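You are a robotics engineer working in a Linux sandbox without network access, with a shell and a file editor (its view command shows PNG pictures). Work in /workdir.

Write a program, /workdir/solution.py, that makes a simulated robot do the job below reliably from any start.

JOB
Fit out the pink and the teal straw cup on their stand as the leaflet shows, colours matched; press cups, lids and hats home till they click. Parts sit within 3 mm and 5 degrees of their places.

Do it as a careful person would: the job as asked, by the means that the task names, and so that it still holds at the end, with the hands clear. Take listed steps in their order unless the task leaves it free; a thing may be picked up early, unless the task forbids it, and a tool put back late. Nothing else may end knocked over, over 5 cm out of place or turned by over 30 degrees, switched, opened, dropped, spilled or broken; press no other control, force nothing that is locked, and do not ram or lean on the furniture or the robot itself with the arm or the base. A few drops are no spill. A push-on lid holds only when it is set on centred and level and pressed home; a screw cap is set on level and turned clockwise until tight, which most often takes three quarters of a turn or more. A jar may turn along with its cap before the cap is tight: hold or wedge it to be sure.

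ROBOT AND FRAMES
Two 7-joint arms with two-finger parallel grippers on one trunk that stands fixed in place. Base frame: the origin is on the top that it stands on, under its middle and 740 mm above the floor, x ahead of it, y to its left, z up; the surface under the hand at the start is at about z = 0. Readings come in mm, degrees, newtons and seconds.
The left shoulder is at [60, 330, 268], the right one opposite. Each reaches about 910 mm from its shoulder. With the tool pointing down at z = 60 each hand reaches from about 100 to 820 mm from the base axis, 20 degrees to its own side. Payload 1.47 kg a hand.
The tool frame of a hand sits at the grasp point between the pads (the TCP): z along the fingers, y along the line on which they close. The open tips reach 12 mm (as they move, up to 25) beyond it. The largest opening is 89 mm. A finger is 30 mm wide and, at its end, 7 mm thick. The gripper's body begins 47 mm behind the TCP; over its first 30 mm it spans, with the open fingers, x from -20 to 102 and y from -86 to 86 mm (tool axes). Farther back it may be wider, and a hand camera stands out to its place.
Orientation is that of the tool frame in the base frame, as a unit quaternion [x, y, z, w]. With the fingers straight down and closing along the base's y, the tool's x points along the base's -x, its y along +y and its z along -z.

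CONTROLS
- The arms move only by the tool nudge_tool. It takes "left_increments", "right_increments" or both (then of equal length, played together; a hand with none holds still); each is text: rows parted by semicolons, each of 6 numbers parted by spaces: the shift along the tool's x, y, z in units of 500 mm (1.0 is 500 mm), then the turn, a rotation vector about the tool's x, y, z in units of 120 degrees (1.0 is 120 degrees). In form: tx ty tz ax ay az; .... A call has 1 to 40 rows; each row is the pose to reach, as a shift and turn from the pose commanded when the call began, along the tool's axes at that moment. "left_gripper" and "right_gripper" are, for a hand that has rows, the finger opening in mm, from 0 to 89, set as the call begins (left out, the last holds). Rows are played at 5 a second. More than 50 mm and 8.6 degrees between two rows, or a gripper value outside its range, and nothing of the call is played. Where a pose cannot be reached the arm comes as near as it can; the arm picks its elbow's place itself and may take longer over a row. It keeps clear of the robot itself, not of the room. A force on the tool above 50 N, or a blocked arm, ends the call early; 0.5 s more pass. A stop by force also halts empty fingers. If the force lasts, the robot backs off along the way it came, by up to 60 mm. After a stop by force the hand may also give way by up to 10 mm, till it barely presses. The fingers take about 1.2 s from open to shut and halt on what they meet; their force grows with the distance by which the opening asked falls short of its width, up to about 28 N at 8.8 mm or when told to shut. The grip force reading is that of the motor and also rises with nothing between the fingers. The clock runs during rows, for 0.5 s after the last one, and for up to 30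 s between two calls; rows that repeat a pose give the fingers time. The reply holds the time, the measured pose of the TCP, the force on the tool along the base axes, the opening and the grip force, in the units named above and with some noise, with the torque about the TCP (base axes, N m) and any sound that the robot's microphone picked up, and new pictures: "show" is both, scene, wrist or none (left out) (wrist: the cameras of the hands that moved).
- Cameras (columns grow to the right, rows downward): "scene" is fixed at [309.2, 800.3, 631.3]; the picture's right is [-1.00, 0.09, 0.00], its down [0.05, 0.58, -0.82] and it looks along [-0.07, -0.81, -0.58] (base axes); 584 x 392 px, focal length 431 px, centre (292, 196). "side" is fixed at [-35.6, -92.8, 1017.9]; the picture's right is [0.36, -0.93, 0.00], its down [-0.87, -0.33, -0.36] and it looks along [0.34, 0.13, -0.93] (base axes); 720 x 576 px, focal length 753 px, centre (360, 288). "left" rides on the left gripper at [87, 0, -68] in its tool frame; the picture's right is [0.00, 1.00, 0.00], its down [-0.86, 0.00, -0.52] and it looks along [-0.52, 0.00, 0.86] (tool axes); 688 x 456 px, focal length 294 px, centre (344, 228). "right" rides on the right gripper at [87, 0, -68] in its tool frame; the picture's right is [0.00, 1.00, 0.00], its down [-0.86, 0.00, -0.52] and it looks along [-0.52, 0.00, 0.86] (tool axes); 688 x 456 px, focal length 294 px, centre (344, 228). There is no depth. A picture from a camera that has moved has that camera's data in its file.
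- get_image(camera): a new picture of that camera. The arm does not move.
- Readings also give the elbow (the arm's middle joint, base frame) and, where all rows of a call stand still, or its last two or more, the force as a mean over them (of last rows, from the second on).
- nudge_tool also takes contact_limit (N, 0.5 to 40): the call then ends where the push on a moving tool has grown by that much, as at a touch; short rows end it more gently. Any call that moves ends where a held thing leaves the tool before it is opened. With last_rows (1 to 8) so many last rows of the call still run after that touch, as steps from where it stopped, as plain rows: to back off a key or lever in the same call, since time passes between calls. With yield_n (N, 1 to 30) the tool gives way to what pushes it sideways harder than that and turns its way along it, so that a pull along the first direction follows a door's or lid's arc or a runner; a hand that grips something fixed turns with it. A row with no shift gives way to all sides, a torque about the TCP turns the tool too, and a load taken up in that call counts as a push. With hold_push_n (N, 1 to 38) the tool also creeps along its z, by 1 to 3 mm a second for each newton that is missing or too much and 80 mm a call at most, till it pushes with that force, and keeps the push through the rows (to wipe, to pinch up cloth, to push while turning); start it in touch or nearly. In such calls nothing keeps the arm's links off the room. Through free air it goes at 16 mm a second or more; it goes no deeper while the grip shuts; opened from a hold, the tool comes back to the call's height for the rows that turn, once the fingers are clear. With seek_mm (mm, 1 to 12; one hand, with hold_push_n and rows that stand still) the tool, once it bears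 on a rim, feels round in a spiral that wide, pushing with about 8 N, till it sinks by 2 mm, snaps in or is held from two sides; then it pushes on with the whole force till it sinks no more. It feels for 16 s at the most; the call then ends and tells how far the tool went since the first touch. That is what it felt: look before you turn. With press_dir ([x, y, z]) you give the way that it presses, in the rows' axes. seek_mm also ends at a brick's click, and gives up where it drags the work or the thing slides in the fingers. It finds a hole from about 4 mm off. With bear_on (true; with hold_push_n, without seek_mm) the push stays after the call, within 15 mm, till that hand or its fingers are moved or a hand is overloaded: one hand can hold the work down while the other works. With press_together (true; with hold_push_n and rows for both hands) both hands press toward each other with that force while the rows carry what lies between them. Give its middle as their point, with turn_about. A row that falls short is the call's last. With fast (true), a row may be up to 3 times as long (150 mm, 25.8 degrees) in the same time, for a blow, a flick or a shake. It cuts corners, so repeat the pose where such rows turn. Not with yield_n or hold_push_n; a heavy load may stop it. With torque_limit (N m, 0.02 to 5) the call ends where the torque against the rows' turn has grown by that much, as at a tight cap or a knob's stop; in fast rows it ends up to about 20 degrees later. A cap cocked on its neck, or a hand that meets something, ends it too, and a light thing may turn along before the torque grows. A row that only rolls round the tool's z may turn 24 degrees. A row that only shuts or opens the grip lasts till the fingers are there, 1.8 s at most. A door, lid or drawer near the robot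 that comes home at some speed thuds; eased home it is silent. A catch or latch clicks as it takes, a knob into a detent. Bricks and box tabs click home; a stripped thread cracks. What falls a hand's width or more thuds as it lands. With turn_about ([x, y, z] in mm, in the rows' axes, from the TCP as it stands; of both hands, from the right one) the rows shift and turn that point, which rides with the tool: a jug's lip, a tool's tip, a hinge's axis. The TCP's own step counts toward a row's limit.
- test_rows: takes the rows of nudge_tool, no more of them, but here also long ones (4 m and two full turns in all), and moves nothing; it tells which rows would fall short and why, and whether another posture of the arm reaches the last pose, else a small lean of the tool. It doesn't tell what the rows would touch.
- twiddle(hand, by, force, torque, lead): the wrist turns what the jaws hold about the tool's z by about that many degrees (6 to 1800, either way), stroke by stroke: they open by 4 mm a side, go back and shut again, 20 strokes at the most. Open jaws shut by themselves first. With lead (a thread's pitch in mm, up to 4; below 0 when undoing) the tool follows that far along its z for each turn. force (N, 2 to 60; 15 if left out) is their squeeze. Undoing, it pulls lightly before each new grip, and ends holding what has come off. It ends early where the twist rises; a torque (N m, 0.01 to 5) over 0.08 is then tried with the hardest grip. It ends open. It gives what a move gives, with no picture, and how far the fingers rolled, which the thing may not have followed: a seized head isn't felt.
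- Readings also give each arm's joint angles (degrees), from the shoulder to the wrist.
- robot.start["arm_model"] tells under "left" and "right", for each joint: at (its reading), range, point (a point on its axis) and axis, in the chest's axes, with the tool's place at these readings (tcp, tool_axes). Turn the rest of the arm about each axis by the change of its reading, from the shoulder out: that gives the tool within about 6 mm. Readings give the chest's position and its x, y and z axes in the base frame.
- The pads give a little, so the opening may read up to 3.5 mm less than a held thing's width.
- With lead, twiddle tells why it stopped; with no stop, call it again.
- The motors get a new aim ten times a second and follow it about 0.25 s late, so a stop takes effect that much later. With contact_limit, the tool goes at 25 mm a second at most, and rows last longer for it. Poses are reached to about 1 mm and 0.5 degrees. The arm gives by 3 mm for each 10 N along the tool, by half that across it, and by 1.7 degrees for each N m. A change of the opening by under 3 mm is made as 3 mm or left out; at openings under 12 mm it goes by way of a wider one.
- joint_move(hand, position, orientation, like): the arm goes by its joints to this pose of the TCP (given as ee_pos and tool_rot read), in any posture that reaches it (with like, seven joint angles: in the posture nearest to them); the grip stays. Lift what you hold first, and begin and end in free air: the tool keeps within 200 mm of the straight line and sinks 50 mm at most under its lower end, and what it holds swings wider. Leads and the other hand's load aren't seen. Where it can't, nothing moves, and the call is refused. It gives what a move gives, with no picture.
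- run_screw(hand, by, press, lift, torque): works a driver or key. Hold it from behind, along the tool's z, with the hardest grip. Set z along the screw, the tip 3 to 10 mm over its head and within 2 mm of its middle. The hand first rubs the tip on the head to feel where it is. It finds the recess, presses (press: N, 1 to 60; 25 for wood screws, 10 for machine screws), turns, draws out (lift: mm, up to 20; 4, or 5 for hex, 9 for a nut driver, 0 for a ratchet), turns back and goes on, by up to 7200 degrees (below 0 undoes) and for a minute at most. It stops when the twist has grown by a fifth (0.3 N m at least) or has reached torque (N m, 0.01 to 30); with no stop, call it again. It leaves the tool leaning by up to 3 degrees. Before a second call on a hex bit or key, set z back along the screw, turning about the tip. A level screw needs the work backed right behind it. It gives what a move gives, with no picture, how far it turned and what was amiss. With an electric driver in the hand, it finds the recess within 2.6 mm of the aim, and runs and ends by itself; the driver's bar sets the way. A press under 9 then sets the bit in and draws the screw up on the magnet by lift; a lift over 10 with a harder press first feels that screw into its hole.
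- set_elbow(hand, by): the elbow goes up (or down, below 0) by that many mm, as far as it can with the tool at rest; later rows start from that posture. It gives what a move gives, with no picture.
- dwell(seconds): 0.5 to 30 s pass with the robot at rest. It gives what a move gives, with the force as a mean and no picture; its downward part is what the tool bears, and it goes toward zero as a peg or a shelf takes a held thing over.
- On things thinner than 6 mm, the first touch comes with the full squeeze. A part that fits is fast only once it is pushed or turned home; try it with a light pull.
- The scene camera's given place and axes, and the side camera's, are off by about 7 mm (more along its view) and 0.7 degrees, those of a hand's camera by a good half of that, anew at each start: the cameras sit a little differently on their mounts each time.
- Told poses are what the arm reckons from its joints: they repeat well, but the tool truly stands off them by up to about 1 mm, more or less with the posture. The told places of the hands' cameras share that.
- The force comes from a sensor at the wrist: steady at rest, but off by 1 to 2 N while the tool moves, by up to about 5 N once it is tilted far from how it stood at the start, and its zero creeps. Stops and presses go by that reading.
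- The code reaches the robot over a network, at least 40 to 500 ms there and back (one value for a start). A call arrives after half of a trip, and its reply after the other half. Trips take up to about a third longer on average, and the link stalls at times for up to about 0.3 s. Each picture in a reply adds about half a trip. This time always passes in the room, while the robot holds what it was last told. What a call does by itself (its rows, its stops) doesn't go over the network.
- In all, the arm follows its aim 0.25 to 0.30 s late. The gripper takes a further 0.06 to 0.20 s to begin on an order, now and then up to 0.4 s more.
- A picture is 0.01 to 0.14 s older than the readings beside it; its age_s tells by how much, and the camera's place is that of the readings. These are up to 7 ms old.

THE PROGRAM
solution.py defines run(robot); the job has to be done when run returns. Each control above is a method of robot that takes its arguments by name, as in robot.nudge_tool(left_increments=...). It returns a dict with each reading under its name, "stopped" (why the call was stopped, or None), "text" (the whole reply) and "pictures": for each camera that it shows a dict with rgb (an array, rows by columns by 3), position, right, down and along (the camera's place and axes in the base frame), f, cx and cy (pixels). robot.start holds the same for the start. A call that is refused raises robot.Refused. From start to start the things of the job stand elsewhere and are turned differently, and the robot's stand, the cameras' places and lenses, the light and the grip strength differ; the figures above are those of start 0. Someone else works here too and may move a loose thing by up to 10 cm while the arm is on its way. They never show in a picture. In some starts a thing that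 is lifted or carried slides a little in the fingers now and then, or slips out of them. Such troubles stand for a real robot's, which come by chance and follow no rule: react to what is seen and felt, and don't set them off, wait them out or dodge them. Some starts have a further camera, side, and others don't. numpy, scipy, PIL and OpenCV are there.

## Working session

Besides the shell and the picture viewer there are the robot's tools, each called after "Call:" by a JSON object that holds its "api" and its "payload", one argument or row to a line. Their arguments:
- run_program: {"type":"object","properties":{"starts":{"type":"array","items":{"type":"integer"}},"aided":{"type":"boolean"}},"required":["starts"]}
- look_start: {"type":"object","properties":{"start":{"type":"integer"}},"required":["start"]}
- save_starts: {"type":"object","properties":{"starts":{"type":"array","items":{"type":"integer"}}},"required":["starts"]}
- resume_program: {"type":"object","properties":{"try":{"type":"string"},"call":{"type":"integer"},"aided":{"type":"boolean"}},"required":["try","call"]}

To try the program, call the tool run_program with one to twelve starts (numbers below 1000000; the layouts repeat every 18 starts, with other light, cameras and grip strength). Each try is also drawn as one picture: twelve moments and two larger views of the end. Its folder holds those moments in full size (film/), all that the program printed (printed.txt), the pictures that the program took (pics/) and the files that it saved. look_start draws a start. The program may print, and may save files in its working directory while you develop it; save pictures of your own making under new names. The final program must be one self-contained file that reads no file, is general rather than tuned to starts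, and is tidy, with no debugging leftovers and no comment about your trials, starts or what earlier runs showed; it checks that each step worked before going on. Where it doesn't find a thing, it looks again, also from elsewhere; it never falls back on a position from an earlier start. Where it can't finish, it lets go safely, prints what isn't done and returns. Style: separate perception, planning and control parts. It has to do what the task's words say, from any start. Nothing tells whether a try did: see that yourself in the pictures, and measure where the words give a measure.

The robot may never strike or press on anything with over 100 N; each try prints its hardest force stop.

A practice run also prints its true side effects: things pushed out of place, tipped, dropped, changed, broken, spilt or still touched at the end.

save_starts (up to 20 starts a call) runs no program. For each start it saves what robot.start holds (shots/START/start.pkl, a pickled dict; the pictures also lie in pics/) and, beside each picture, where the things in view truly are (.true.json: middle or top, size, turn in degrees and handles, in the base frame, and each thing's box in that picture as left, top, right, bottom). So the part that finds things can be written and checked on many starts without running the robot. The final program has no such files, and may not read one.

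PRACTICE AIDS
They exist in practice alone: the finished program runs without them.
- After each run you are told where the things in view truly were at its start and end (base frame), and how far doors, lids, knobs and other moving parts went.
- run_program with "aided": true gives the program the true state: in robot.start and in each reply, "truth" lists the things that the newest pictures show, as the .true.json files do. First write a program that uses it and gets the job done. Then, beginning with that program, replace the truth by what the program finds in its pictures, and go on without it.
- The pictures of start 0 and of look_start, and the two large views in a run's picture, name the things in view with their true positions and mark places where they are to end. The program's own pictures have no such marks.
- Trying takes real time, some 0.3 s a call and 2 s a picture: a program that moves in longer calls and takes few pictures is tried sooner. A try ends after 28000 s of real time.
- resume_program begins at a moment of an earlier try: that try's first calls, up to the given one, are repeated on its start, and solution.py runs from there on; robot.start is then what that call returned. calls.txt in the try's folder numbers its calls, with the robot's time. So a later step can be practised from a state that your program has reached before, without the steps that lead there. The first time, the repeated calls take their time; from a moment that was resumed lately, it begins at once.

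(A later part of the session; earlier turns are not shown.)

```bash
cd /workdir && ls && wc -l src/*.py && cat build.sh && cat src/80_job.py
```

```text
a.txt
b.txt
ba.py
base.py
bl.py
bl2.py
bound.pkl
build.sh
dev.txt
dev_close.py
dev_collect.py
devlog.py
dims.py
drops.py
dv.py
e1.py
e2.py
ed.py
fake.py
flips.py
geo0.py
mont.py
moves.py
o0.txt
o1.txt
ov.py
pics
pr.py
rect.py
rp.py
runs
shots
slides.py
sol.py
sol_old.py
solution.py
src
src_v1
src_v2
src_v3
src_v4
src_v5
start0
t.py
t1.py
t183.py
t184.py
t196.py
t2.py
t_kin.py
tdet.py
tflip.py
tline.py
tplan.py
tr.py
tsurvey.py
twatch.py
v
x1.py
x2.py
x3.py
x4.py
xa.py
xdrop.py
xp.py
    18 src/00_head.py
   269 src/10_geometry.py
   129 src/20_parts.py
   151 src/25_robot.py
    52 src/30_world.py
   330 src/40_perception.py
   356 src/45_search.py
   139 src/47_tracking.py
   253 src/50_planning.py
   268 src/55_grasps.py
   147 src/60_control.py
   197 src/70_work.py
   416 src/80_job.py
  2725 total
#!/bin/bash
# build.sh -> dev build (sol.py = solution.py, with logging); build.sh final -> solution.py without #DEV lines
cd /workdir
if [ "$1" = final ]; then cat src/*.py | grep -v '#DEV' > solution.py; cp solution.py final.py
else cat src/*.py devlog.py > sol.py; cat sol.py "$@" > solution.py; fi


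# =====================================================================================
# The job
# =====================================================================================

COLOURS = (PINK, TEAL)
WANTED = [('board', None)] * 2 + [(kind.name, None if kind.name == 'charm' else colour)
                                  for kind in PARTS for colour in COLOURS]
TOURS = (   # Which hand looks down from over which point.
    [('left', 380, 330), ('right', 290, -20), ('right', 400, -140), ('right', 280, -220),
     ('right', 380, -300), ('left', 280, 430), ('left', 290, 220), ('left', 400, 100)],
    [('right', 420, 30), ('right', 230, -110), ('right', 340, -200), ('right', 250, -340),
     ('right', 430, -350), ('left', 230, 90), ('left', 420, 220), ('left', 240, 330),
     ('left', 400, 470)])
ATTEMPTS = 8
PRESS_FORCES = (26, 33, 38)
MOST_LEAN = 1.6   # Of a hat from the axis of its cup.


class Unfinished(Exception):
    """The job cannot be carried on."""


class Job:
    def __init__(self, robot):
        self.robot, self.world, self.microphone = robot, World(), Microphone()
        left, right = (Arm(robot, side, self.microphone) for side in ('left', 'right'))
        self.left, self.right = Worker(self.world, left, right), Worker(self.world, right, left)
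        self.workers = {'left': self.left, 'right': self.right}
        self.stand, self.stacks = None, {}
        self.tours = cycle(TOURS)

    def helper_of(self, worker):
        return self.right if worker is self.left else self.left

    def workers_near(self, point):
        """The workers that may reach for a point, the nearer first."""
        workers = [self.left, self.right] if point[1] > 20 else [self.right, self.left]
        return workers if abs(point[1]) < 260 else workers[:1]

    def holder(self):
        return next((each for each in self.workers.values() if each.arm.load is not None), None)

    def loose(self):
        """The parts that are neither fitted nor held."""
        fitted = [thing for stack in self.stacks.values() for thing in stack.values()]
        return [thing for kind in PARTS for thing in self.world.named(kind.name)
                if thing not in fitted and thing.grip is None]

    # Finding things

    def tour(self, near=None):
        """Pictures from above: of the whole table, or of the part of it near a point."""
        stops = next(self.tours)
        if near is not None:
            nearest = sorted(stops, key=lambda stop: np.hypot(*(near[:2] - stop[1:])))[:5]
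            stops = [stop for stop in stops if stop in nearest]
        views, holder = [], self.holder()
        for side, x, y in stops:
            worker = self.helper_of(holder) if holder else self.workers[side]
            try:
                worker.open_up()
                if self.stand is not None or abs(worker.other.pose[1, 3] - y) < 260:
                    self.helper_of(worker).park()
                views.append(worker.look_down(x, y))
            except NoWay:
                continue
        return views

    def survey(self):
        """Finds the room, the lenses, the stand and the parts."""
        world, links = self.world, self.right.arm.link_spheres()
        world.right_wall = min(world.right_wall, (links[:, 1] - links[:, 3]).min() - 5)
        views = [worker.arm.view(self.robot.start['pictures'][side], worker.other)
                 for side, worker in self.workers.items()]
        fingers = [calibrate_on_fingers(view) for view in views]
        for _ in TOURS:
            views += self.tour()
            leaflet = find_leaflet(views)
            world.things = [leaflet] if leaflet else []
            central = sorted(views, key=lambda view: abs(view.camera[1, 3]))
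            self.stand = find_stand(central[:3], world.things)
            if self.stand is not None:
                break
        else:
            raise Unfinished('the stand was not found')
        calibrate([self.stand], views, fingers)
        world.things.append(self.stand)
        self.stacks = {colour: {'stand': self.stand} for colour in COLOURS}
        found = self.search(views)
        calibrate([self.stand] + found, views, fingers)
        for thing in found + self.search(views):
            steady(thing)
        for _ in TOURS:
            if self.missing():
                self.review()
        world.right_wall = min([world.right_wall]
                               + [board.pose[1, 3] - 300 for board in world.named('board')])
        world.safe_height = 125.0

    def missing(self):
        wanted = list(WANTED)
        for thing in self.world.things:
            for want in ((thing.name, thing.colour), (thing.name, None)):
                if want in wanted:
                    wanted.remove(want)
                    break
        return wanted

    def search(self, views):
        """Looks in the views for all that the world lacks; what it finds."""
        wanted = self.missing()
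        found = find_parts(wanted, views, self.world.things)
        found = [seat_board(thing, found + self.loose()) if thing.name == 'board' else thing
                 for thing in found]
        self.world.things += found
        for thing in found:
            if thing.name == 'straw':
                seat_straw(thing, self.world.named('board'))
        note('search', wanted if len(wanted) < 5 else len(wanted), *(found if len(found) < 5 else [len(found)]))  #DEV
        return found

    def review(self, near=None):
        """Looks the table over and finds again what is no longer where it was; the views."""
        views, things = self.tour(near), self.world.things
        if still_there(self.stand, views, things) is False:
            self.follow_stand(views)
        for part in self.loose():
            if still_there(part, views, things) is False:
                things.remove(part)
        for thing in self.search(views):
            steady(thing)
        return views

    def follow_stand(self, views):
        carried_along = {thing for stack in self.stacks.values() for thing in stack.values()}
        found = find_stand(views, [each for each in self.world.things if each not in carried_along])
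        if found is not None:
            still_there(found, views, [])
            motion = found.pose @ inverse(self.stand.pose)
            for thing in carried_along:
                thing.pose = motion @ thing.pose

    def part_for(self, kind, colour):
        """The loose part for a step; of two alike, the one on that colour's side."""
        for _ in range(2 * len(TOURS)):
            if {(kind.name, colour), (kind.name, None)} & set(self.missing()):
                views = self.review()
                strays = find_strays(self.missing(), views, self.world.things)
                note('strays', *strays)  #DEV
                self.world.things += strays
        parts = [part for part in self.loose()
                 if part.name == kind.name and part.colour in (colour, None)]
        if not parts:
            raise Unfinished(f'the {kind.name} was not found')
        return min(parts, key=lambda part: part.pose[1, 3] * (1 if colour == PINK else -1))

    # Taking a part

    def plan_take(self, part, kind, colour, shunned):
        """Which arm takes the part and how, and whether it can bring it straight to its place.
        If not, the part is first put down anew: in a better pose, or at least on a freer spot."""
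        if not kind.period:
            part.pose = level_y(part.pose)
        workers = self.workers_near(part.middle)
        places = turns_of(kind, place_of(kind, colour, self.stacks[colour]))
        options = [(worker, places, kind.entry, kind.pinches) for worker in workers]
        options += [(worker, goals, 0, kind.pinches) for worker in workers
                    for goals in resting_places(self.world, part, worker.arm.side)]
        options += [(worker, as_it_lies(self.world, part, worker.arm.side), 0,
                     makeshift_pinches(part)) for worker in workers]
        plans = []
        for worker, goals, entry, pinches in options:
            self.helper_of(worker).park()
            grasp = best_grasp([GraspPlanner(worker.planner, part, pinch, goals, entry)
                                for pinch in pinches], shunned)
            if grasp is not None:
                plans.append((worker, grasp, goals is places))
                if grasp.cost < RISKY - 4 * len(shunned):
                    break
        if not plans:
            raise NoWay(f'no way to take the {kind.name}')
        return min(plans, key=lambda plan: plan[1].cost)

    def take(self, kind, colour, shunned):
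        """Takes the part for a step; whether it is held so that it can be fitted."""
        part = self.part_for(kind, colour)
        worker, grasp, direct = self.plan_take(part, kind, colour, shunned)
        note_grasp(part, grasp, direct)  #DEV
        planned = part.pose
        shunned.append(grasp)
        worker.open_up(grasp.opening)
        worker.travel([grasp.way])
        views = [worker.look()]
        self.check_round(part, views)
        worker.descend(grasp.way)
        views.append(worker.look())
        verdicts = {still_there(part, each, self.world.things) for each in (views[1:], views)}
        if False in verdicts or True not in verdicts:
            self.review(part.middle)
            raise Mishap(f'the {part.name} is not seen where it was')
        steady(part)
        change = twist_between(planned @ grasp.hold, part.pose @ grasp.hold)
        if np.linalg.norm(change[:3]) > 5 or np.linalg.norm(change[3:]) > np.radians(8):
            shunned.pop()
            raise Mishap(f'the {part.name} has moved')
        self.microphone.clicked = False
        worker.seize(part, grasp)
        shunned.clear()
        return direct

    def check_round(self, part, views):
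        """Makes sure that the things near a part are still where the plan has them."""
        for thing in [self.stand] + self.loose():
            if (np.linalg.norm(thing.middle - part.middle) < 220
                    and still_there(thing, views, self.world.things, 0.17) is False):
                self.review(thing.middle)
                raise Mishap(f'the {thing.name} is not where it was')

    def put_down(self, worker):
        """Puts the held part down where it can be taken again."""
        part = worker.arm.load
        self.helper_of(worker).park()
        worker.rise()
        views = [worker.look()]
        follow_slide(part, worker.arm.pose, worker.arm.width, worker.pinch, views, self.world.things)
        way = worker.travel(worker.ways_to_rest())
        worker.descend(way)
        worker.check_load()
        rest = moved(way.tool @ part.grip, -Z * HOVER)
        worker.arm.feel(moved(way.tool, -Z * (HOVER + 6)), TOUCH, 3)
        worker.let_go()
        part.pose = rest

    # Fitting it

    def deliver(self, worker, kind, colour):
        """Brings the held part to its place, fits it and lets go."""
        arm, part, stack = worker.arm, worker.arm.load, self.stacks[colour]
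        self.helper_of(worker).park()
        goals = turns_of(kind, place_of(kind, colour, stack))
        way = worker.travel(worker.deliveries(goals, kind.entry))
        worker.check_load()
        view, glimpsed = worker.look(), replace(part)
        follow_slide(glimpsed, arm.pose, arm.width, worker.pinch, [view],
                     [each for each in self.world.things if each is not part])
        if still_there(replace(self.stand), [view], [each for each in self.world.things
                                                     if each is not self.stand], 0.17) is False:
            self.review(self.stand.middle)
            raise Mishap('the stand is not where it was')
        slid = (way.tool @ part.grip - way.tool @ glimpsed.grip)[2, 3]
        worker.descend(replace(way, tool=moved(way.tool, Z * max(slid, 0))))
        watchers = self.post_watch(worker, kind, colour)
        for last_try in (False, True):
            goal = self.line_up(watchers, kind, colour)
            if worker.insert(kind, goal, last_try):
                break
        else:
            raise Mishap(f'the {kind.name} does not go in')
        worker.let_go()
        part.pose = goal
        self.check_fitted(part, colour, [each.look() for each in watchers])
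        stack[kind.name] = part
        square_up(stack)

    def post_watch(self, worker, kind, colour):
        """Sends the free hand to look at a fit from the side; the workers that see it then."""
        stack, helper, arm = self.stacks[colour], self.helper_of(worker), worker.arm
        mouth = apply(place_of(kind, colour, stack), [Z * (kind.entry + 5)])[0]
        depth = 0 if arm.load is None else kind.entry + HOVER
        arm.stroke = np.linspace(-depth, max((worker.high_pose() - arm.aim)[2, 3], 50 - depth), 5)
        try:
            helper.open_up()
            helper.go(helper.planner.sidelong(mouth, (arm.pose @ CAMERA_MOUNT)[:3, 3],
                                              tuple(stack.values())))
            return [worker, helper]
        except NoWay:
            return [worker]
        finally:
            arm.stroke = (0,)

    def line_up(self, watchers, kind, colour):
        """Sees the held part and its mate together and brings it over its goal; that goal."""
        worker, stack = watchers[0], self.stacks[colour]
        arm, part = worker.arm, worker.arm.load
        for _ in range(3):
            views = [each.look() for each in watchers]
            worker.check_load()
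            if not see_together(part, arm.pose, arm.width, worker.pinch, stack, views,
                                self.world.things):
                raise Mishap(f'the {kind.name} and its place are not as expected')
            goal = nearest_turn(kind, place_of(kind, colour, stack), part.pose)
            error = twist_between(part.pose, goal @ shift(z=kind.entry + HOVER))
            if np.linalg.norm(error[:2]) < 4 and np.linalg.norm(error[3:]) < np.radians(3):
                break
            arm.glide(worker.tool_for(goal, kind.entry + HOVER), 8)
        return goal

    def check_fitted(self, part, colour, views):
        """Raises a Mishap unless the views show the part at its place. One that has clicked
        only has to be seen there."""
        kind, stack, clicked = KINDS[part.name], self.stacks[colour], self.microphone.clicked
        follow_stack(stack, views, self.world.things)
        part.pose = place = nearest_turn(kind, place_of(kind, colour, stack), part.pose)
        found = find_fitted(part, views, self.world.things)
        mouth = shift(*STRAW_PIVOT * (kind.name == 'straw'))
        error = twist_between(place @ mouth, part.pose @ mouth)
        note('result', part, _true(part), 'off', _tw(place @ mouth, part.pose @ mouth), found)  #DEV
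        if found.refutes(0.15 if clicked else 0.28):
            raise Mishap(f'the {kind.name} is not seen at its place')
        if not clicked and (np.linalg.norm(error[:2]) > 4.5 or error[2] > 4
                            or np.degrees(np.abs(error[3:]).max()) > 4):
            raise Mishap(f'the {kind.name} does not sit right')

    def press_home(self, kind, colour, force, turns=range(0, 360, 15)):
        """Presses a fitted part from above, with the nearest hand that can; that worker."""
        stack = self.stacks[colour]
        place = upright_place(kind, stack)
        for worker in sorted(self.workers.values(), key=lambda each: each.parked):
            self.helper_of(worker).park()
            try:
                worker.poise(kind, place, np.array(turns))
            except NoWay:
                continue
            follow_stack(stack, [worker.look()], self.world.things)
            worker.press(kind, upright_place(kind, stack), force)
            return worker
        raise NoWay(f'no way to press the {kind.name}')

    def straighten(self, colour):
        """Stands a leaning straw up. A pinch on its hat, from the side that it leans to,
        brings both onto the cup's axis."""
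        stack, hat = self.stacks[colour], KINDS['hat']
        for _ in range(3):
            x, y, _ = stack['hat'].middle - stack['lid'].middle
            note('lean', round(x, 1), round(y, 1), _true(stack['hat']), _true(stack['lid']))  #DEV
            if np.hypot(x, y) < MOST_LEAN:
                return
            turns = np.degrees(np.arctan2(y, x)) + np.array([90, 270, 78, 102, 258, 282])
            worker = self.press_home(hat, colour, 0, turns)
            views = [each.look() for each in self.post_watch(worker, hat, colour)]
            follow_stack(stack, views, self.world.things)
            stack['hat'].pose = upright_place(hat, stack)
            find_fitted(stack['hat'], views, self.world.things)

    # The steps

    def step(self, kind, colour):
        """Fits one part, looking and trying again after a mishap."""
        stack, shunned, forces = self.stacks[colour], [], list(PRESS_FORCES)
        failed_deliveries, reason = 0, 'too many tries'
        for _ in range(ATTEMPTS):
            try:
                self.notice_slip(kind, colour)
                if kind.name not in stack:
                    if self.holder() is None:
                        failed_deliveries = 0 if self.take(kind, colour, shunned) else 2
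                    if failed_deliveries >= 2:
                        self.put_down(self.holder())
                        continue
                    failed_deliveries += 1
                    self.deliver(self.holder(), kind, colour)
                while kind.purchase and forces and not self.microphone.clicked:
                    self.press_home(kind, colour, forces[0])
                    forces.pop(0)
                if kind.purchase and not self.microphone.clicked:
                    print(f'No click was heard from the {COLOUR_NAMES[colour]} {kind.name}.')
                if kind.name == 'hat':
                    self.straighten(colour)
                return
            except (Mishap, NoWay) as trouble:
                note('TROUBLE', repr(trouble))  #DEV
                reason = trouble
        raise Unfinished(reason)

    def notice_slip(self, kind, colour):
        """Takes note of a part that has left the fingers. If it clicked, it fell into place."""
        worker, stack = self.holder(), self.stacks[colour]
        if worker is None or worker.still_holds():
            return
        part = worker.arm.load
        if kind.purchase and self.microphone.clicked:
            worker.let_go()
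            part.pose, stack[kind.name] = place_of(kind, colour, stack), part
        else:
            self.world.things.remove(part)
            worker.forget_load()

    def clear_away(self):
        """Puts down what is held and takes the hands away from the work."""
        for worker in sorted(self.workers.values(), key=lambda each: each.arm.load is None):
            try:
                if worker.arm.load is not None and worker.still_holds():
                    self.put_down(worker)
                worker.park()
            except (Mishap, NoWay) as trouble:
                print(f'While clearing away: {trouble}.')

    def work(self):
        steps = list(product(PARTS, COLOURS))
        try:
            self.survey()
            while steps:
                self.step(*steps[0])
                steps.pop(0)
        except (Unfinished, Mishap, NoWay) as trouble:
            left = ', '.join(f'{COLOUR_NAMES[colour]} {kind.name}' for kind, colour in steps)
            print(f'Stopped: {trouble}. Not done: {left}.')
        self.clear_away()


def run(robot):
    robot = Recorder(robot)  #DEV
    if guarded(Job(robot).work): return  #DEV
    Job(robot).work()
```

```bash
cd /workdir && cat src/70_work.py
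```

```text
SURVEY_HEIGHT = 380.0
TOUCH = 4.0           # The force that counts as a touch.
GRIPPED_PUSH = 10.0   # What the pads can push with before a part slides through them.
GIVE = 0.7            # About how far arm and fingers give for each newton, at the most.


class Worker:
    """Moves one arm safely about the world, to look, to take parts and to fit them."""

    def __init__(self, world, arm, other):
        self.world, self.arm, self.other = world, arm, other
        self.planner = Planner(world, arm, other)
        self.parked, self.pinch = False, None

    def look(self):
        view = self.arm.look(self.other)
        note_view(self, view)  #DEV
        return view

    def high_pose(self):
        return self.planner.above(self.arm.aim, laden_spheres(self.arm.opening, self.arm.load))

    def rise(self):
        if self.high_pose()[2, 3] > self.arm.aim[2, 3] + 2:
            self.arm.glide(self.high_pose())

    def travel(self, ways):
        """To the upper end of the first of the ways to which there is a route; that way."""
        self.parked = False
        self.rise()
        for way in islice(ways, 5):
            route = self.planner.route(way.posture)
            if route and all(self.arm.swing(posture) for posture in route):
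                return way
            note('no way:', 'refused' if route else 'no route')  #DEV
        raise NoWay(f'the {self.arm.side} arm finds no clear route')

    def descend(self, way):
        if self.arm.aim[2, 3] > way.tool[2, 3] + 2:
            self.arm.glide(way.tool)

    def go(self, ways):
        self.descend(self.travel(ways))

    def look_down(self, x, y):
        self.go(self.planner.overhead((x, y, SURVEY_HEIGHT), (0.6 * x + 132, y, 0)))
        return self.look()

    def park(self):
        if not self.parked:
            y = 450 if self.arm.side == 'left' else -330
            self.go(self.planner.overhead((330, y, SURVEY_HEIGHT + 20), (330, y, 0)))
            self.parked = True

    def open_up(self, opening=FULL_OPENING):
        """Sets the opening of an empty hand, up in free air."""
        if self.arm.load is None and abs(self.arm.opening - opening) > 1:
            self.rise()
            self.arm.set_fingers(opening)

    def seize(self, part, grasp):
        """From the stand-off: round the part, shut on it and lift it."""
        arm, tool = self.arm, part.pose @ grasp.hold
        stand_off = tool @ shift(z=-STAND_OFF)
        arm.glide(tool @ shift(z=5 - STAND_OFF))
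        if arm.feel(tool, TOUCH + 1):
            short = np.linalg.norm(arm.pose[:3, 3] - tool[:3, 3])
            if short > 2.5:
                arm.glide(stand_off, 10)
                raise Mishap(f'the fingers met something {short:.0f} mm short of the {part.name}')
            arm.glide(arm.aim @ shift(z=-1))
        arm.wait()
        grip, self.pinch = inverse(arm.pose) @ part.pose, grasp.pinch
        arm.set_fingers(max(grasp.pinch.width - 10, 0))
        if not self.still_holds():
            width = arm.width
            arm.set_fingers(grasp.opening)
            arm.glide(stand_off, 10)
            raise Mishap(f'the fingers shut to {width:.0f} mm on the {part.name}')
        arm.load, part.grip = part, grip
        if arm.feel(moved(arm.aim, Z * 60), 14):
            self.let_go()
            raise Mishap(f'the {part.name} does not come free')

    def holds(self):
        return -5.5 < self.arm.width - self.pinch.width < 2.5

    def still_holds(self):
        self.arm.wait()
        return self.holds()

    def check_load(self):
        if not self.holds():
            raise Mishap(f'the {self.arm.load.name} slipped out of the fingers')

    def deliveries(self, goals, entry, pinch=None):
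        """Ways to bring the load, held as it is, over one of the goals."""
        planner = GraspPlanner(self.planner, self.arm.load, pinch or self.pinch, goals, entry)
        return planner.deliveries(inverse(self.arm.load.grip), least=-1.0)

    def ways_to_rest(self):
        """Ways to bring the load over a place to put it down; at worst, leaning as it does."""
        where = self.world, self.arm.load, self.arm.side
        for goals in () if self.pinch.makeshift else resting_places(*where):
            yield from self.deliveries(goals, 0)
        yield from self.deliveries(as_it_lies(*where), 0, replace(self.pinch, makeshift=True))

    def height_over(self, goal):
        return (inverse(goal) @ self.arm.load.pose)[2, 3]

    def tool_for(self, goal, height):
        """The tool pose that has the load at this height over the goal."""
        return goal @ shift(z=height) @ inverse(self.arm.load.grip)

    def lower(self, goal, entry):
        """Lowers the load onto the goal till it touches; the height that is left."""
        self.arm.glide(self.tool_for(goal, entry + 5), 8)
        self.arm.wait()
        self.arm.feel(self.tool_for(goal, -6), TOUCH, 4)
        note('felt', round(self.height_over(goal), 1))  #DEV
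        return self.height_over(goal)

    def ease(self):
        """Takes the push off the tool without moving it."""
        self.arm.wait()
        self.arm.glide(moved(self.arm.aim, Z * (self.arm.pose - self.arm.aim)[2, 3]))

    def push(self, goal):
        """Pushes the load on as hard as the pads allow; the height that is left."""
        self.arm.feel(self.tool_for(goal, -GIVE * GRIPPED_PUSH), GRIPPED_PUSH, 2)
        self.ease()
        note('pushed', round(self.height_over(goal), 1), self.arm.microphone.clicked)  #DEV
        return self.height_over(goal)

    def insert(self, kind, goal, feel_round):
        """Brings the lined-up load into its fit; whether it went in. Where it stops on the rim
        or misses, it is tried a little to each side if so asked, and else drawn back."""
        offsets = [(0, 0)]
        if feel_round:
            offsets += [radius * np.array([np.cos(angle), np.sin(angle)])
                        for radius in (1.1, 2.2) for angle in np.arange(6) * np.pi / 3 + radius]
        for offset in offsets:
            aside = goal @ shift(*offset)
            height = self.lower(aside, kind.entry)
            if height < kind.entry - 3 and (height > 3 or kind.purchase):
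                height = self.push(aside)
            missed = kind.purchase and height < -5
            if self.arm.microphone.clicked or height < min(kind.entry / 2, 15) and not missed:
                return True
            self.arm.glide(self.tool_for(aside, kind.entry + 5), 8)
        self.arm.glide(self.tool_for(goal, kind.entry + HOVER), 8)
        return False

    def let_go(self):
        """Opens the fingers a little and draws them straight up."""
        arm = self.arm
        arm.set_fingers(self.pinch.width + RELEASE)
        arm.load.grip, arm.load = None, None
        arm.glide(moved(arm.aim, Z * 50), 12)

    def forget_load(self):
        """After a slip, the fingers let go of whatever they may have shut on instead."""
        if self.planner.hand_gaps(self.arm.aim, laden_spheres(self.pinch.width)) < 25:
            self.let_go()
        self.arm.load = None

    def poise(self, kind, place, turns):
        """Brings the fingers over a fitted part, turned by one of these angles."""
        tools = pressing_tool(kind, place @ turn(Z, turns), poised=True)
        self.open_up(kind.purchase.opening + 14 * kind.purchase.grips)
        self.go(self.planner.viewpoints(tools, np.zeros(len(tools))))

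    def press(self, kind, place, force):
        """From over a fitted part, gets a purchase on it and presses it down."""
        arm, opening = self.arm, self.arm.opening
        place = place @ turn(Z, heading(arm.aim) + 180 - heading(place))
        clear = pressing_tool(kind, place, poised=True)
        arm.glide(clear, 8)
        if self.get_purchase(kind.purchase, pressing_tool(kind, place)) and force:
            arm.feel(arm.aim @ shift(z=GIVE * force), force, 2)
            note('pressed', (arm.pose - pressing_tool(kind, place))[2, 3].round(1), arm.force, arm.width, arm.microphone.clicked)  #DEV
            self.ease()
        arm.set_fingers(opening)
        arm.glide(clear, 12)

    def get_purchase(self, purchase, seat):
        """Brings the fingers round a part, or their tips onto it; whether they bear on it.
        Tips come down slowly, since a knock may latch a part before it is home."""
        arm = self.arm
        if not purchase.grips:
            return arm.feel(seat @ shift(z=7), TOUCH, 2) and (arm.pose - seat)[2, 3] < 5
        if arm.feel(seat, TOUCH) and (arm.pose - seat)[2, 3] > 5:
            return False
        arm.set_fingers(purchase.opening - 10)
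        return abs(arm.width - purchase.opening) < 4
```

```bash
cd /workdir && cat src/00_head.py src/10_geometry.py src/20_parts.py src/30_world.py
```

```text
"""Fits out the pink and the teal straw cup on their stand.

Sections: geometry, models, perception, planning, control, the job.
Lengths are in mm, forces in N, angles in radians unless a name says degrees.
A pose is a 4 x 4 matrix in the base frame.
"""
from copy import copy
from dataclasses import dataclass, field, replace
from functools import lru_cache
from itertools import cycle, islice, product

import cv2
import numpy as np
from scipy import ndimage
from scipy.sparse import csgraph
from scipy.spatial import cKDTree
from scipy.spatial.transform import Rotation


# =====================================================================================
# Geometry
# =====================================================================================

X, Y, Z = np.eye(3)


def unit(vectors):
    vectors = np.asarray(vectors, float)
    return vectors / np.maximum(np.linalg.norm(vectors, axis=-1, keepdims=True), 1e-12)


def pose_of(rotation=np.eye(3), position=(0, 0, 0)):
    rotation, position = np.asarray(rotation, float), np.asarray(position, float)
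    pose = np.zeros(np.broadcast_shapes(rotation.shape[:-2], position.shape[:-1]) + (4, 4))
    pose[..., :3, :3], pose[..., :3, 3], pose[..., 3, 3] = rotation, position, 1
    return pose


def shift(x=0.0, y=0.0, z=0.0):
    return pose_of(position=(x, y, z))


def turn(axis, degrees):
    """The pose or poses that turn about an axis through the origin."""
    vectors = np.multiply.outer(np.radians(degrees), unit(axis))
    return pose_of(Rotation.from_rotvec(vectors).as_matrix())


def inverse(pose):
    back = np.swapaxes(pose[..., :3, :3], -1, -2)
    return pose_of(back, -(back @ pose[..., :3, 3:])[..., 0])


def apply(pose, points):
    """Points (n x 3) carried by a pose, or by each of several poses."""
    return np.asarray(points) @ np.swapaxes(pose[..., :3, :3], -1, -2) + pose[..., None, :3, 3]


def moved(pose, offset):
    """The pose shifted along the base axes."""
    return pose_of(pose[..., :3, :3], pose[..., :3, 3] + offset)


def twisted(pose, twist):
    """The pose shifted and turned about its own origin, both along the base axes."""
    spin = Rotation.from_rotvec(twist[3:]) * Rotation.from_matrix(pose[:3, :3])
    return pose_of(spin.as_matrix(), pose[:3, 3] + twist[:3])


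def twist_between(start, end):
    spin = end[..., :3, :3] @ np.swapaxes(start[..., :3, :3], -1, -2)
    return np.concatenate([end[..., :3, 3] - start[..., :3, 3],
                           Rotation.from_matrix(spin).as_rotvec()], axis=-1)


def line_between(start, end, step, step_degrees=8.0):
    """Evenly spaced poses after start, up to and including end."""
    twist = twist_between(start, end)
    count = int(max(1, np.ceil(np.linalg.norm(twist[:3]) / step),
                    np.ceil(np.degrees(np.linalg.norm(twist[3:])) / step_degrees)))
    return np.array([twisted(start, twist * k / count) for k in range(1, count + 1)])


def nearest_on(path, pose):
    """The pose on a path, straight from pose to pose, that lies nearest to the given one."""
    poses = np.vstack([line_between(start, end, 0.1) for start, end in zip(path, path[1:])])
    return poses[np.linalg.norm(poses[:, :3, 3] - pose[:3, 3], axis=1).argmin()]


def degrees_between(first, second):
    return np.degrees(np.arccos(np.clip(np.sum(unit(first) * unit(second), axis=-1), -1, 1)))


def aligned(pose, axis, pivot=(0, 0, 0)):
    """The pose turned about a point of its own, the shortest way, till its z lies along axis."""
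    spin = unit(np.cross(pose[:3, 2], axis)) * np.radians(degrees_between(pose[:3, 2], axis))
    return twisted(pose @ shift(*pivot), np.r_[0, 0, 0, spin]) @ inverse(shift(*pivot))


def level_y(pose):
    """The pose turned about its z till its y is level; an upright one then heads along x."""
    axis = pose[:3, 2]
    level = np.cross(Z, axis) if abs(axis[2]) < 0.998 else np.cross(axis, X)
    return pose_of(np.array([np.cross(unit(level), axis), unit(level), axis]).T, pose[:3, 3])


def heading(pose):
    """The direction of a pose's x axis seen from above, in degrees."""
    return np.degrees(np.arctan2(pose[1, 0], pose[0, 0]))


def wrapped(degrees, period=360.0):
    return (degrees + period / 2) % period - period / 2


def ramp(values, zero, one):
    return np.clip((values - zero) / (one - zero), 0, 1)


class Outline:
    """Distance to a line of corners in a plane; below zero inside a closed one."""

    def __init__(self, corners, closed=True):
        corners = np.asarray(corners, float)
        self.cell = max(0.25, np.ptp(corners, axis=0).min() / 150)
        self.low, self.high = corners.min(0) - 8, corners.max(0) + 8
        axes = [np.arange(a, b + 2 * self.cell, self.cell) for a, b in zip(self.low, self.high)]
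        grid = np.stack(np.meshgrid(*axes, indexing='ij'), -1)
        self.table = np.full(grid.shape[:2], np.inf)
        inside = np.zeros(grid.shape[:2], bool)
        ends = np.roll(corners, -1, 0) if closed else corners[1:]
        for a, b in zip(corners, ends):
            along = np.clip((grid - a) @ (b - a) / ((b - a) @ (b - a)), 0, 1)
            gap = np.linalg.norm(grid - a - along[..., None] * (b - a), axis=-1)
            self.table = np.minimum(self.table, gap)
            if closed and a[1] != b[1]:
                crossing = a[0] + (grid[..., 1] - a[1]) * (b[0] - a[0]) / (b[1] - a[1])
                spanned = (a[1] > grid[..., 1]) != (b[1] > grid[..., 1])
                inside ^= spanned & (grid[..., 0] < crossing)
        self.table[inside] *= -1

    def distance(self, u, v):
        near_u = np.clip(u, self.low[0], self.high[0])
        near_v = np.clip(v, self.low[1], self.high[1])
        index = [(near_u - self.low[0]) / self.cell, (near_v - self.low[1]) / self.cell]
        return (ndimage.map_coordinates(self.table, index, order=1)
                + np.hypot(u - near_u, v - near_v))


# Each solid gives distance(points) and a skin: a grid of vertices, whose rows are closed
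# loops, with the material of each band between two rows.

class Lathe:
    """A solid of revolution about z, from (radius, height, material of the next band)."""

    def __init__(self, profile, centre=(0, 0, 0), sides=48):
        section = np.array([corner[:2] for corner in profile], float)
        self.centre = np.array(centre, float)
        self.outline = Outline(section - [7, 0] * (section[:, :1] == 0))
        section = np.vstack([section, section[:1]])
        angles = np.linspace(0, 2 * np.pi, sides, endpoint=False)
        self.skin = self.centre + np.stack([np.outer(section[:, 0], np.cos(angles)),
                                            np.outer(section[:, 0], np.sin(angles)),
                                            np.outer(section[:, 1], np.ones(sides))], -1)
        self.materials = [corner[2] for corner in profile]

    def distance(self, points):
        x, y, z = (points - self.centre).T
        return self.outline.distance(np.hypot(x, y), z)


class Prism:
    """An anticlockwise polygon drawn out along z."""

    def __init__(self, corners, bottom, top, material):
        self.outline, self.bottom, self.top = Outline(corners), bottom, top
        corners = np.asarray(corners, float)
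        middle = corners.mean(0) + 1e-3 * (corners - corners.mean(0))
        rows = [(middle, bottom), (corners, bottom), (corners, top), (middle, top)]
        self.skin = np.array([np.c_[loop, np.full(len(loop), z)] for loop, z in rows])
        self.materials = [material] * 3

    def distance(self, points):
        side = self.outline.distance(points[:, 0], points[:, 1])
        end = np.maximum(self.bottom - points[:, 2], points[:, 2] - self.top)
        return (np.hypot(np.maximum(side, 0), np.maximum(end, 0))
                + np.minimum(np.maximum(side, end), 0))


class Rod:
    """A round rod along a line of (x, z) corners in the plane y = 0."""

    def __init__(self, corners, radius, material, sides=24):
        self.outline, self.radius = Outline(corners, closed=False), radius
        spine = np.insert(np.asarray(corners, float), 1, 0, axis=1)
        across = np.cross(Y, unit(np.gradient(spine, axis=0)))
        angles = np.linspace(0, 2 * np.pi, sides, endpoint=False)[:, None]
        self.skin = spine[:, None] + radius * (across[:, None] * np.cos(angles)
                                               + Y * np.sin(angles))
        self.materials = [material] * (len(spine) - 1)

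    def distance(self, points):
        in_plane = self.outline.distance(points[:, 0], points[:, 2])
        return np.hypot(in_plane, points[:, 1]) - self.radius


def cylinder(radius, bottom, top, material, centre=(0, 0, 0)):
    corners = [(0, bottom), (radius, bottom), (radius, top), (0, top)]
    return Lathe([(*corner, material) for corner in corners], centre)


def tube(inner, outer, bottom, top, material, centre=(0, 0, 0), sides=48):
    corners = [(inner, bottom), (outer, bottom), (outer, top), (inner, top)]
    return Lathe([(*corner, material) for corner in corners], centre, sides)


def block(x_range, y_range, z_range, material):
    (x0, x1), (y0, y1) = x_range, y_range
    return Prism([(x0, y0), (x1, y0), (x1, y1), (x0, y1)], *z_range, material)


@dataclass
class Edges:
    """Sample points on the edges of a skin, with the two faces that meet at each."""
    point: np.ndarray
    tangent: np.ndarray
    normals: np.ndarray
    inward: np.ndarray
    materials: np.ndarray


def skin_edges(solid, spacing):
    skin, materials = solid.skin, solid.materials
    following = np.roll(skin, -1, axis=1)
    centres = (skin[:-1] + skin[1:] + following[:-1] + following[1:]) / 4
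    normals = np.cross(following[1:] - skin[:-1], skin[1:] - following[:-1])
    real = np.linalg.norm(normals, axis=-1) > 1e-6
    normals = unit(normals)
    if isinstance(solid, Prism):
        normals[0], normals[2] = -Z, Z
    bands, sides = real.shape
    closed = np.allclose(skin[0], skin[-1])
    found = []
    for band, side in product(range(bands), range(sides)):
        face = (band, side)
        neighbours = [((band, side - 1), skin[band + 1, side])]
        if band or closed:
            neighbours.append(((band - 1, side), following[band, side]))
        for other, end in neighbours:
            start = skin[band, side]
            alike = materials[band] == materials[other[0]]
            flat = abs(normals[face] @ normals[other]) > 0.99999
            if not (real[face] and real[other]) or (flat and alike):
                continue
            count = int(np.ceil(np.linalg.norm(end - start) / spacing))
            for share in (np.arange(count) + 0.5) / max(count, 1):
                point = start + share * (end - start)
                found.append((point, end - start, (normals[face], normals[other]),
                              (centres[face] - point, centres[other] - point),
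                              (materials[band], materials[other[0]])))
    return found


class Shape:
    """A rigid body made of solids."""

    def __init__(self, *solids, spacing=3.0):
        self.solids = solids
        vertices = np.vstack([solid.skin.reshape(-1, 3) for solid in solids])
        self.low, self.high = vertices.min(0), vertices.max(0)
        self.middle = (self.low + self.high) / 2
        self.corners = np.array(list(product(*zip(self.low, self.high))))
        self.reach = np.linalg.norm(vertices - self.middle, axis=1).max()
        columns = zip(*(edge for solid in solids for edge in skin_edges(solid, spacing)))
        self.edges = Edges(*map(np.array, columns))
        self.edges.tangent = unit(self.edges.tangent)

    def distance(self, points):
        return np.min([solid.distance(points) for solid in self.solids], axis=0)

    def surface(self, spacing, materials=None):
        """Points on the surface, about one to each cube of that size."""
        points = self.edges.point
        if materials is not None:
            points = points[np.isin(self.edges.materials, materials).all(1)]
        return points[np.unique(np.floor(points / spacing), axis=0, return_index=True)[1]]


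# =====================================================================================
# Models. A part's origin is the middle of its underside, its z axis points up when fitted.
# =====================================================================================

PAINT, WHITE, STEEL, GLITTER, WOOD, BLACK, PINK, TEAL, HOLLOW = range(9)
COLOUR_NAMES = {PINK: 'pink', TEAL: 'teal'}


def made_of(material, *corners):
    return [(*corner, material) for corner in corners]


def snowflake_outline():
    half_arm = [(9.1, 1.7), (13.05, 1.7), (16.35, 5.65), (17.7, 4.4), (15.4, 1.7), (20.9, 1.7)]
    arm = [(x, -y) for x, y in half_arm] + half_arm[::-1] + [(8.03, 4.64)]
    return np.vstack([apply(turn(Z, 60 * k), np.c_[arm, np.zeros(len(arm))])[:, :2]
                      for k in range(6)])


def handle(side):
    spine = [(28, 52), (45.3, 51.5), (51.7, 45), (52.2, 32), (51.8, 18.3), (43.2, 5), (41.5, 2.5)]
    return Rod([(side * x, z) for x, z in spine], 4.2, PAINT)


BOOT = Shape(Lathe(made_of(PAINT, (0, 0), (29, 0), (29.9, 25.8), (28.2, 25.8), (27.3, 5.0),
                           (0, 5.0))))
CUP = Shape(Lathe(made_of(STEEL, (0, 0)) + made_of(GLITTER, (26.8, 0))
                  + made_of(STEEL, (26.8, 96.3), (23.9, 96.4), (23.9, 114.8))
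                  + made_of(HOLLOW, (22.2, 114.8), (22.2, 9.6), (0, 9.6))))
HANDLES = Shape(tube(24.85, 28.95, 46.1, 57, PAINT), handle(1), handle(-1))
LID = Shape(Lathe(made_of(PAINT, (4.5, 0), (21.5, 0), (21.5, 7.6), (28.4, 7.6), (28.4, 16.2),
                          (26.8, 17.9), (6.2, 17.9), (4.5, 14))))
STRAW = Shape(Lathe(made_of(WHITE, (0, 0), (2.8, 0), (3.75, 5)) + made_of(PAINT, (3.75, 12))
                    + made_of(BLACK, (3.75, 165), (0, 165)), sides=24))
CHARM = Shape(Prism(snowflake_outline(), 0, 7.8, WHITE), spacing=1.5)
HAT = Shape(Lathe(made_of(WHITE, (4.9, 0), (9.55, 0), (9.55, 6.2))
                  + made_of(PAINT, (8.65, 6.2), (8.5, 10), (7.8, 14), (6.55, 17.3), (4.4, 20.1))
                  + made_of(WHITE, (1.9, 21.4), (3.15, 22.8), (3.5, 24.5), (2.9, 26.3),
                            (1.5, 27.5), (0, 27.9))
                  + made_of(PAINT, (0, 10), (4.3, 10)), sides=32), spacing=1.5)

STAND_TOP = 15.5
SEAT_OFFSETS = {PINK: -68.0, TEAL: 68.0}
STAND = Shape(block((-119.8, 119.8), (-54.8, 54.8), (0, STAND_TOP), WHITE),
              *(tube(31.35, 34.85, STAND_TOP, 25, colour, (x, 0, 0))
                for colour, x in SEAT_OFFSETS.items()))
BOARD_TOP, LID_TOP = 8.0, 145.7


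def parts_board(side):
    """A board with a post for the handles, a holder for the straw and a peg for the charm."""
    post = made_of(WOOD, (0, 8), (16, 8), (16, 54), (28, 54), (28, 58), (22.3, 58), (22.3, 63),
                   (0, 63))
    return Shape(block((-124.6, 124.6), (-124.6, 124.6), (0, BOARD_TOP), WOOD),
                 Lathe(post, (85, 50 * side, 0)), tube(4.6, 12, 8, 50, WOOD, (90, -90 * side, 0)),
                 cylinder(7, 8, 17, WOOD, (-90, 0, 0)))


BOARDS = {PINK: parts_board(1), TEAL: parts_board(-1)}

LEAFLET_LEAN = 62.0
LEAFLET = Shape(block((0, 300), (-210, 210), (-1, 0), WHITE), spacing=6.0)


@dataclass(eq=False)
class Pinch:
    """A stretch of a part, along the z axis of a frame on it, that the pads can close on from
    these azimuths. It touches each pad along two lines if it has a spread. A makeshift one
    only serves to move the part as it lies."""
    width: float
    bottom: float
    top: float
    azimuths: tuple = tuple(range(0, 360, 15))
    frame: np.ndarray = field(default_factory=shift)
    cost: float = 0.0
    spread: float = 0.0
    makeshift: bool = False


@dataclass(frozen=True)
class Purchase:
    """Where the finger tips go to press a part home: the height on the part, and the opening.
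    If they grip, that is the width which they close on."""
    height: float
    opening: float
    grips: bool


@dataclass(eq=False)
class Kind:
    """A kind of thing. rests are the tilts about x that it may lie at, each with the height
    of its lowest point; period is the turn about z after which it looks the same, 0 if any.
    A part goes onto its mate. Its seat is its height over the stand's top when it is fitted,
    entry how far it travels from the mouth of its fit to there. One that clicks has a purchase."""
    name: str
    shape: Shape
    rests: tuple
    period: float = 0.0
    pinches: tuple = ()
    mate: str = None
    seat: float = 0.0
    entry: float = 0.0
    purchase: Purchase = None


LOOSE = 4.0   # Between the table and the top of a board.
PARTS = (
    Kind('boot', BOOT, ((0, LOOSE), (90, LOOSE), (180, LOOSE)), 0, (Pinch(59.6, 12, 25.8),),
         'stand', seat=0.5, entry=9.0),
    Kind('cup', CUP, ((0, LOOSE), (90, LOOSE)), 0, (Pinch(53.6, 40, 96),),
         'boot', seat=5.4, entry=21.0, purchase=Purchase(98, 47.8, grips=True)),
    Kind('handles', HANDLES, ((0, 8), (58, LOOSE), (180, LOOSE)), 180,
         (Pinch(57.9, 46.1, 57, (0, 180)),
          Pinch(57.9, 46.1, 57, (-40, -25, 25, 40, 140, 155, 205, 220), cost=1.5),
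          *(Pinch(8.4, 19, 44, (-90, 0, 90, 180), shift(x), cost=6) for x in (-52, 52))),
         'cup', seat=56.2, entry=18.0),
    Kind('lid', LID, ((0, LOOSE), (90, LOOSE), (180, LOOSE)), 0, (Pinch(56.8, 7.6, 16.2),),
         'cup', seat=112.3, entry=7.6, purchase=Purchase(17.9, 30, grips=False)),
    Kind('straw', STRAW, ((0, 8), (90, LOOSE)), 0, (Pinch(8, 128, 165),),
         'lid', seat=15.0, entry=115.0),
    Kind('charm', CHARM, ((0, 17), (0, LOOSE)), 60,
         (Pinch(37.9, 0, 7.8, tuple(range(0, 360, 60)), spread=9),
          Pinch(41.8, 0, 7.8, tuple(range(30, 360, 60)), cost=5)),
         'straw', seat=130.2, entry=50.0),
    Kind('hat', HAT, ((0, LOOSE), (70, LOOSE), (106, LOOSE)), 0, (Pinch(19, 0, 6.2),),
         'straw', seat=169.7, entry=10.0, purchase=Purchase(-2, 19, grips=True)))
KINDS = {kind.name: kind for kind in (*PARTS, Kind('stand', STAND, ((0, 0),), 360),
                                      Kind('board', BOARDS[PINK], ((0, 0),), 90))}

@dataclass(eq=False)
class Thing:
    """A rigid thing in the room. While it is held, grip is its pose in the tool frame."""
    name: str
    shape: Shape
    pose: np.ndarray
    colour: int = None
    grip: np.ndarray = None

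    def distance(self, points):
        return self.shape.distance(apply(inverse(self.pose), points))

    @property
    def middle(self):
        return apply(self.pose, [self.shape.middle])[0]


FAR = 50.0


@dataclass
class World:
    """The things on the table, and the free room round them. Hands travel above
    safe_height, which clears whatever may stand there unseen."""
    things: list = field(default_factory=list)
    safe_height: float = 190.0
    right_wall: float = -485.0
    front_wall: float = 690.0
    shelf: tuple = (455.0, 650.0)

    def named(self, name):
        return [thing for thing in self.things if thing.name == name]

    def gaps(self, centres, radii=0.0, skip=()):
        """From spheres to the nearest thing or wall, up to FAR."""
        flat = centres.reshape(-1, 3)
        x, y, z = flat.T
        distances = np.minimum.reduce([
            z, y - self.right_wall, self.front_wall - x,
            np.maximum(self.shelf[0] - x, self.shelf[1] - z),
            np.broadcast_to(FAR + radii, centres.shape[:-1]).ravel()])
        for thing in self.things:
            if thing in skip or thing.grip is not None:
                continue
            corners = apply(thing.pose, thing.shape.corners)
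            outside = np.maximum(corners.min(0) - flat, flat - corners.max(0))
            near = np.flatnonzero((outside < np.maximum(distances, 0)[:, None]).all(1))
            if len(near):
                distances[near] = np.minimum(distances[near], thing.distance(flat[near]))
        return distances.reshape(centres.shape[:-1]) - radii
```

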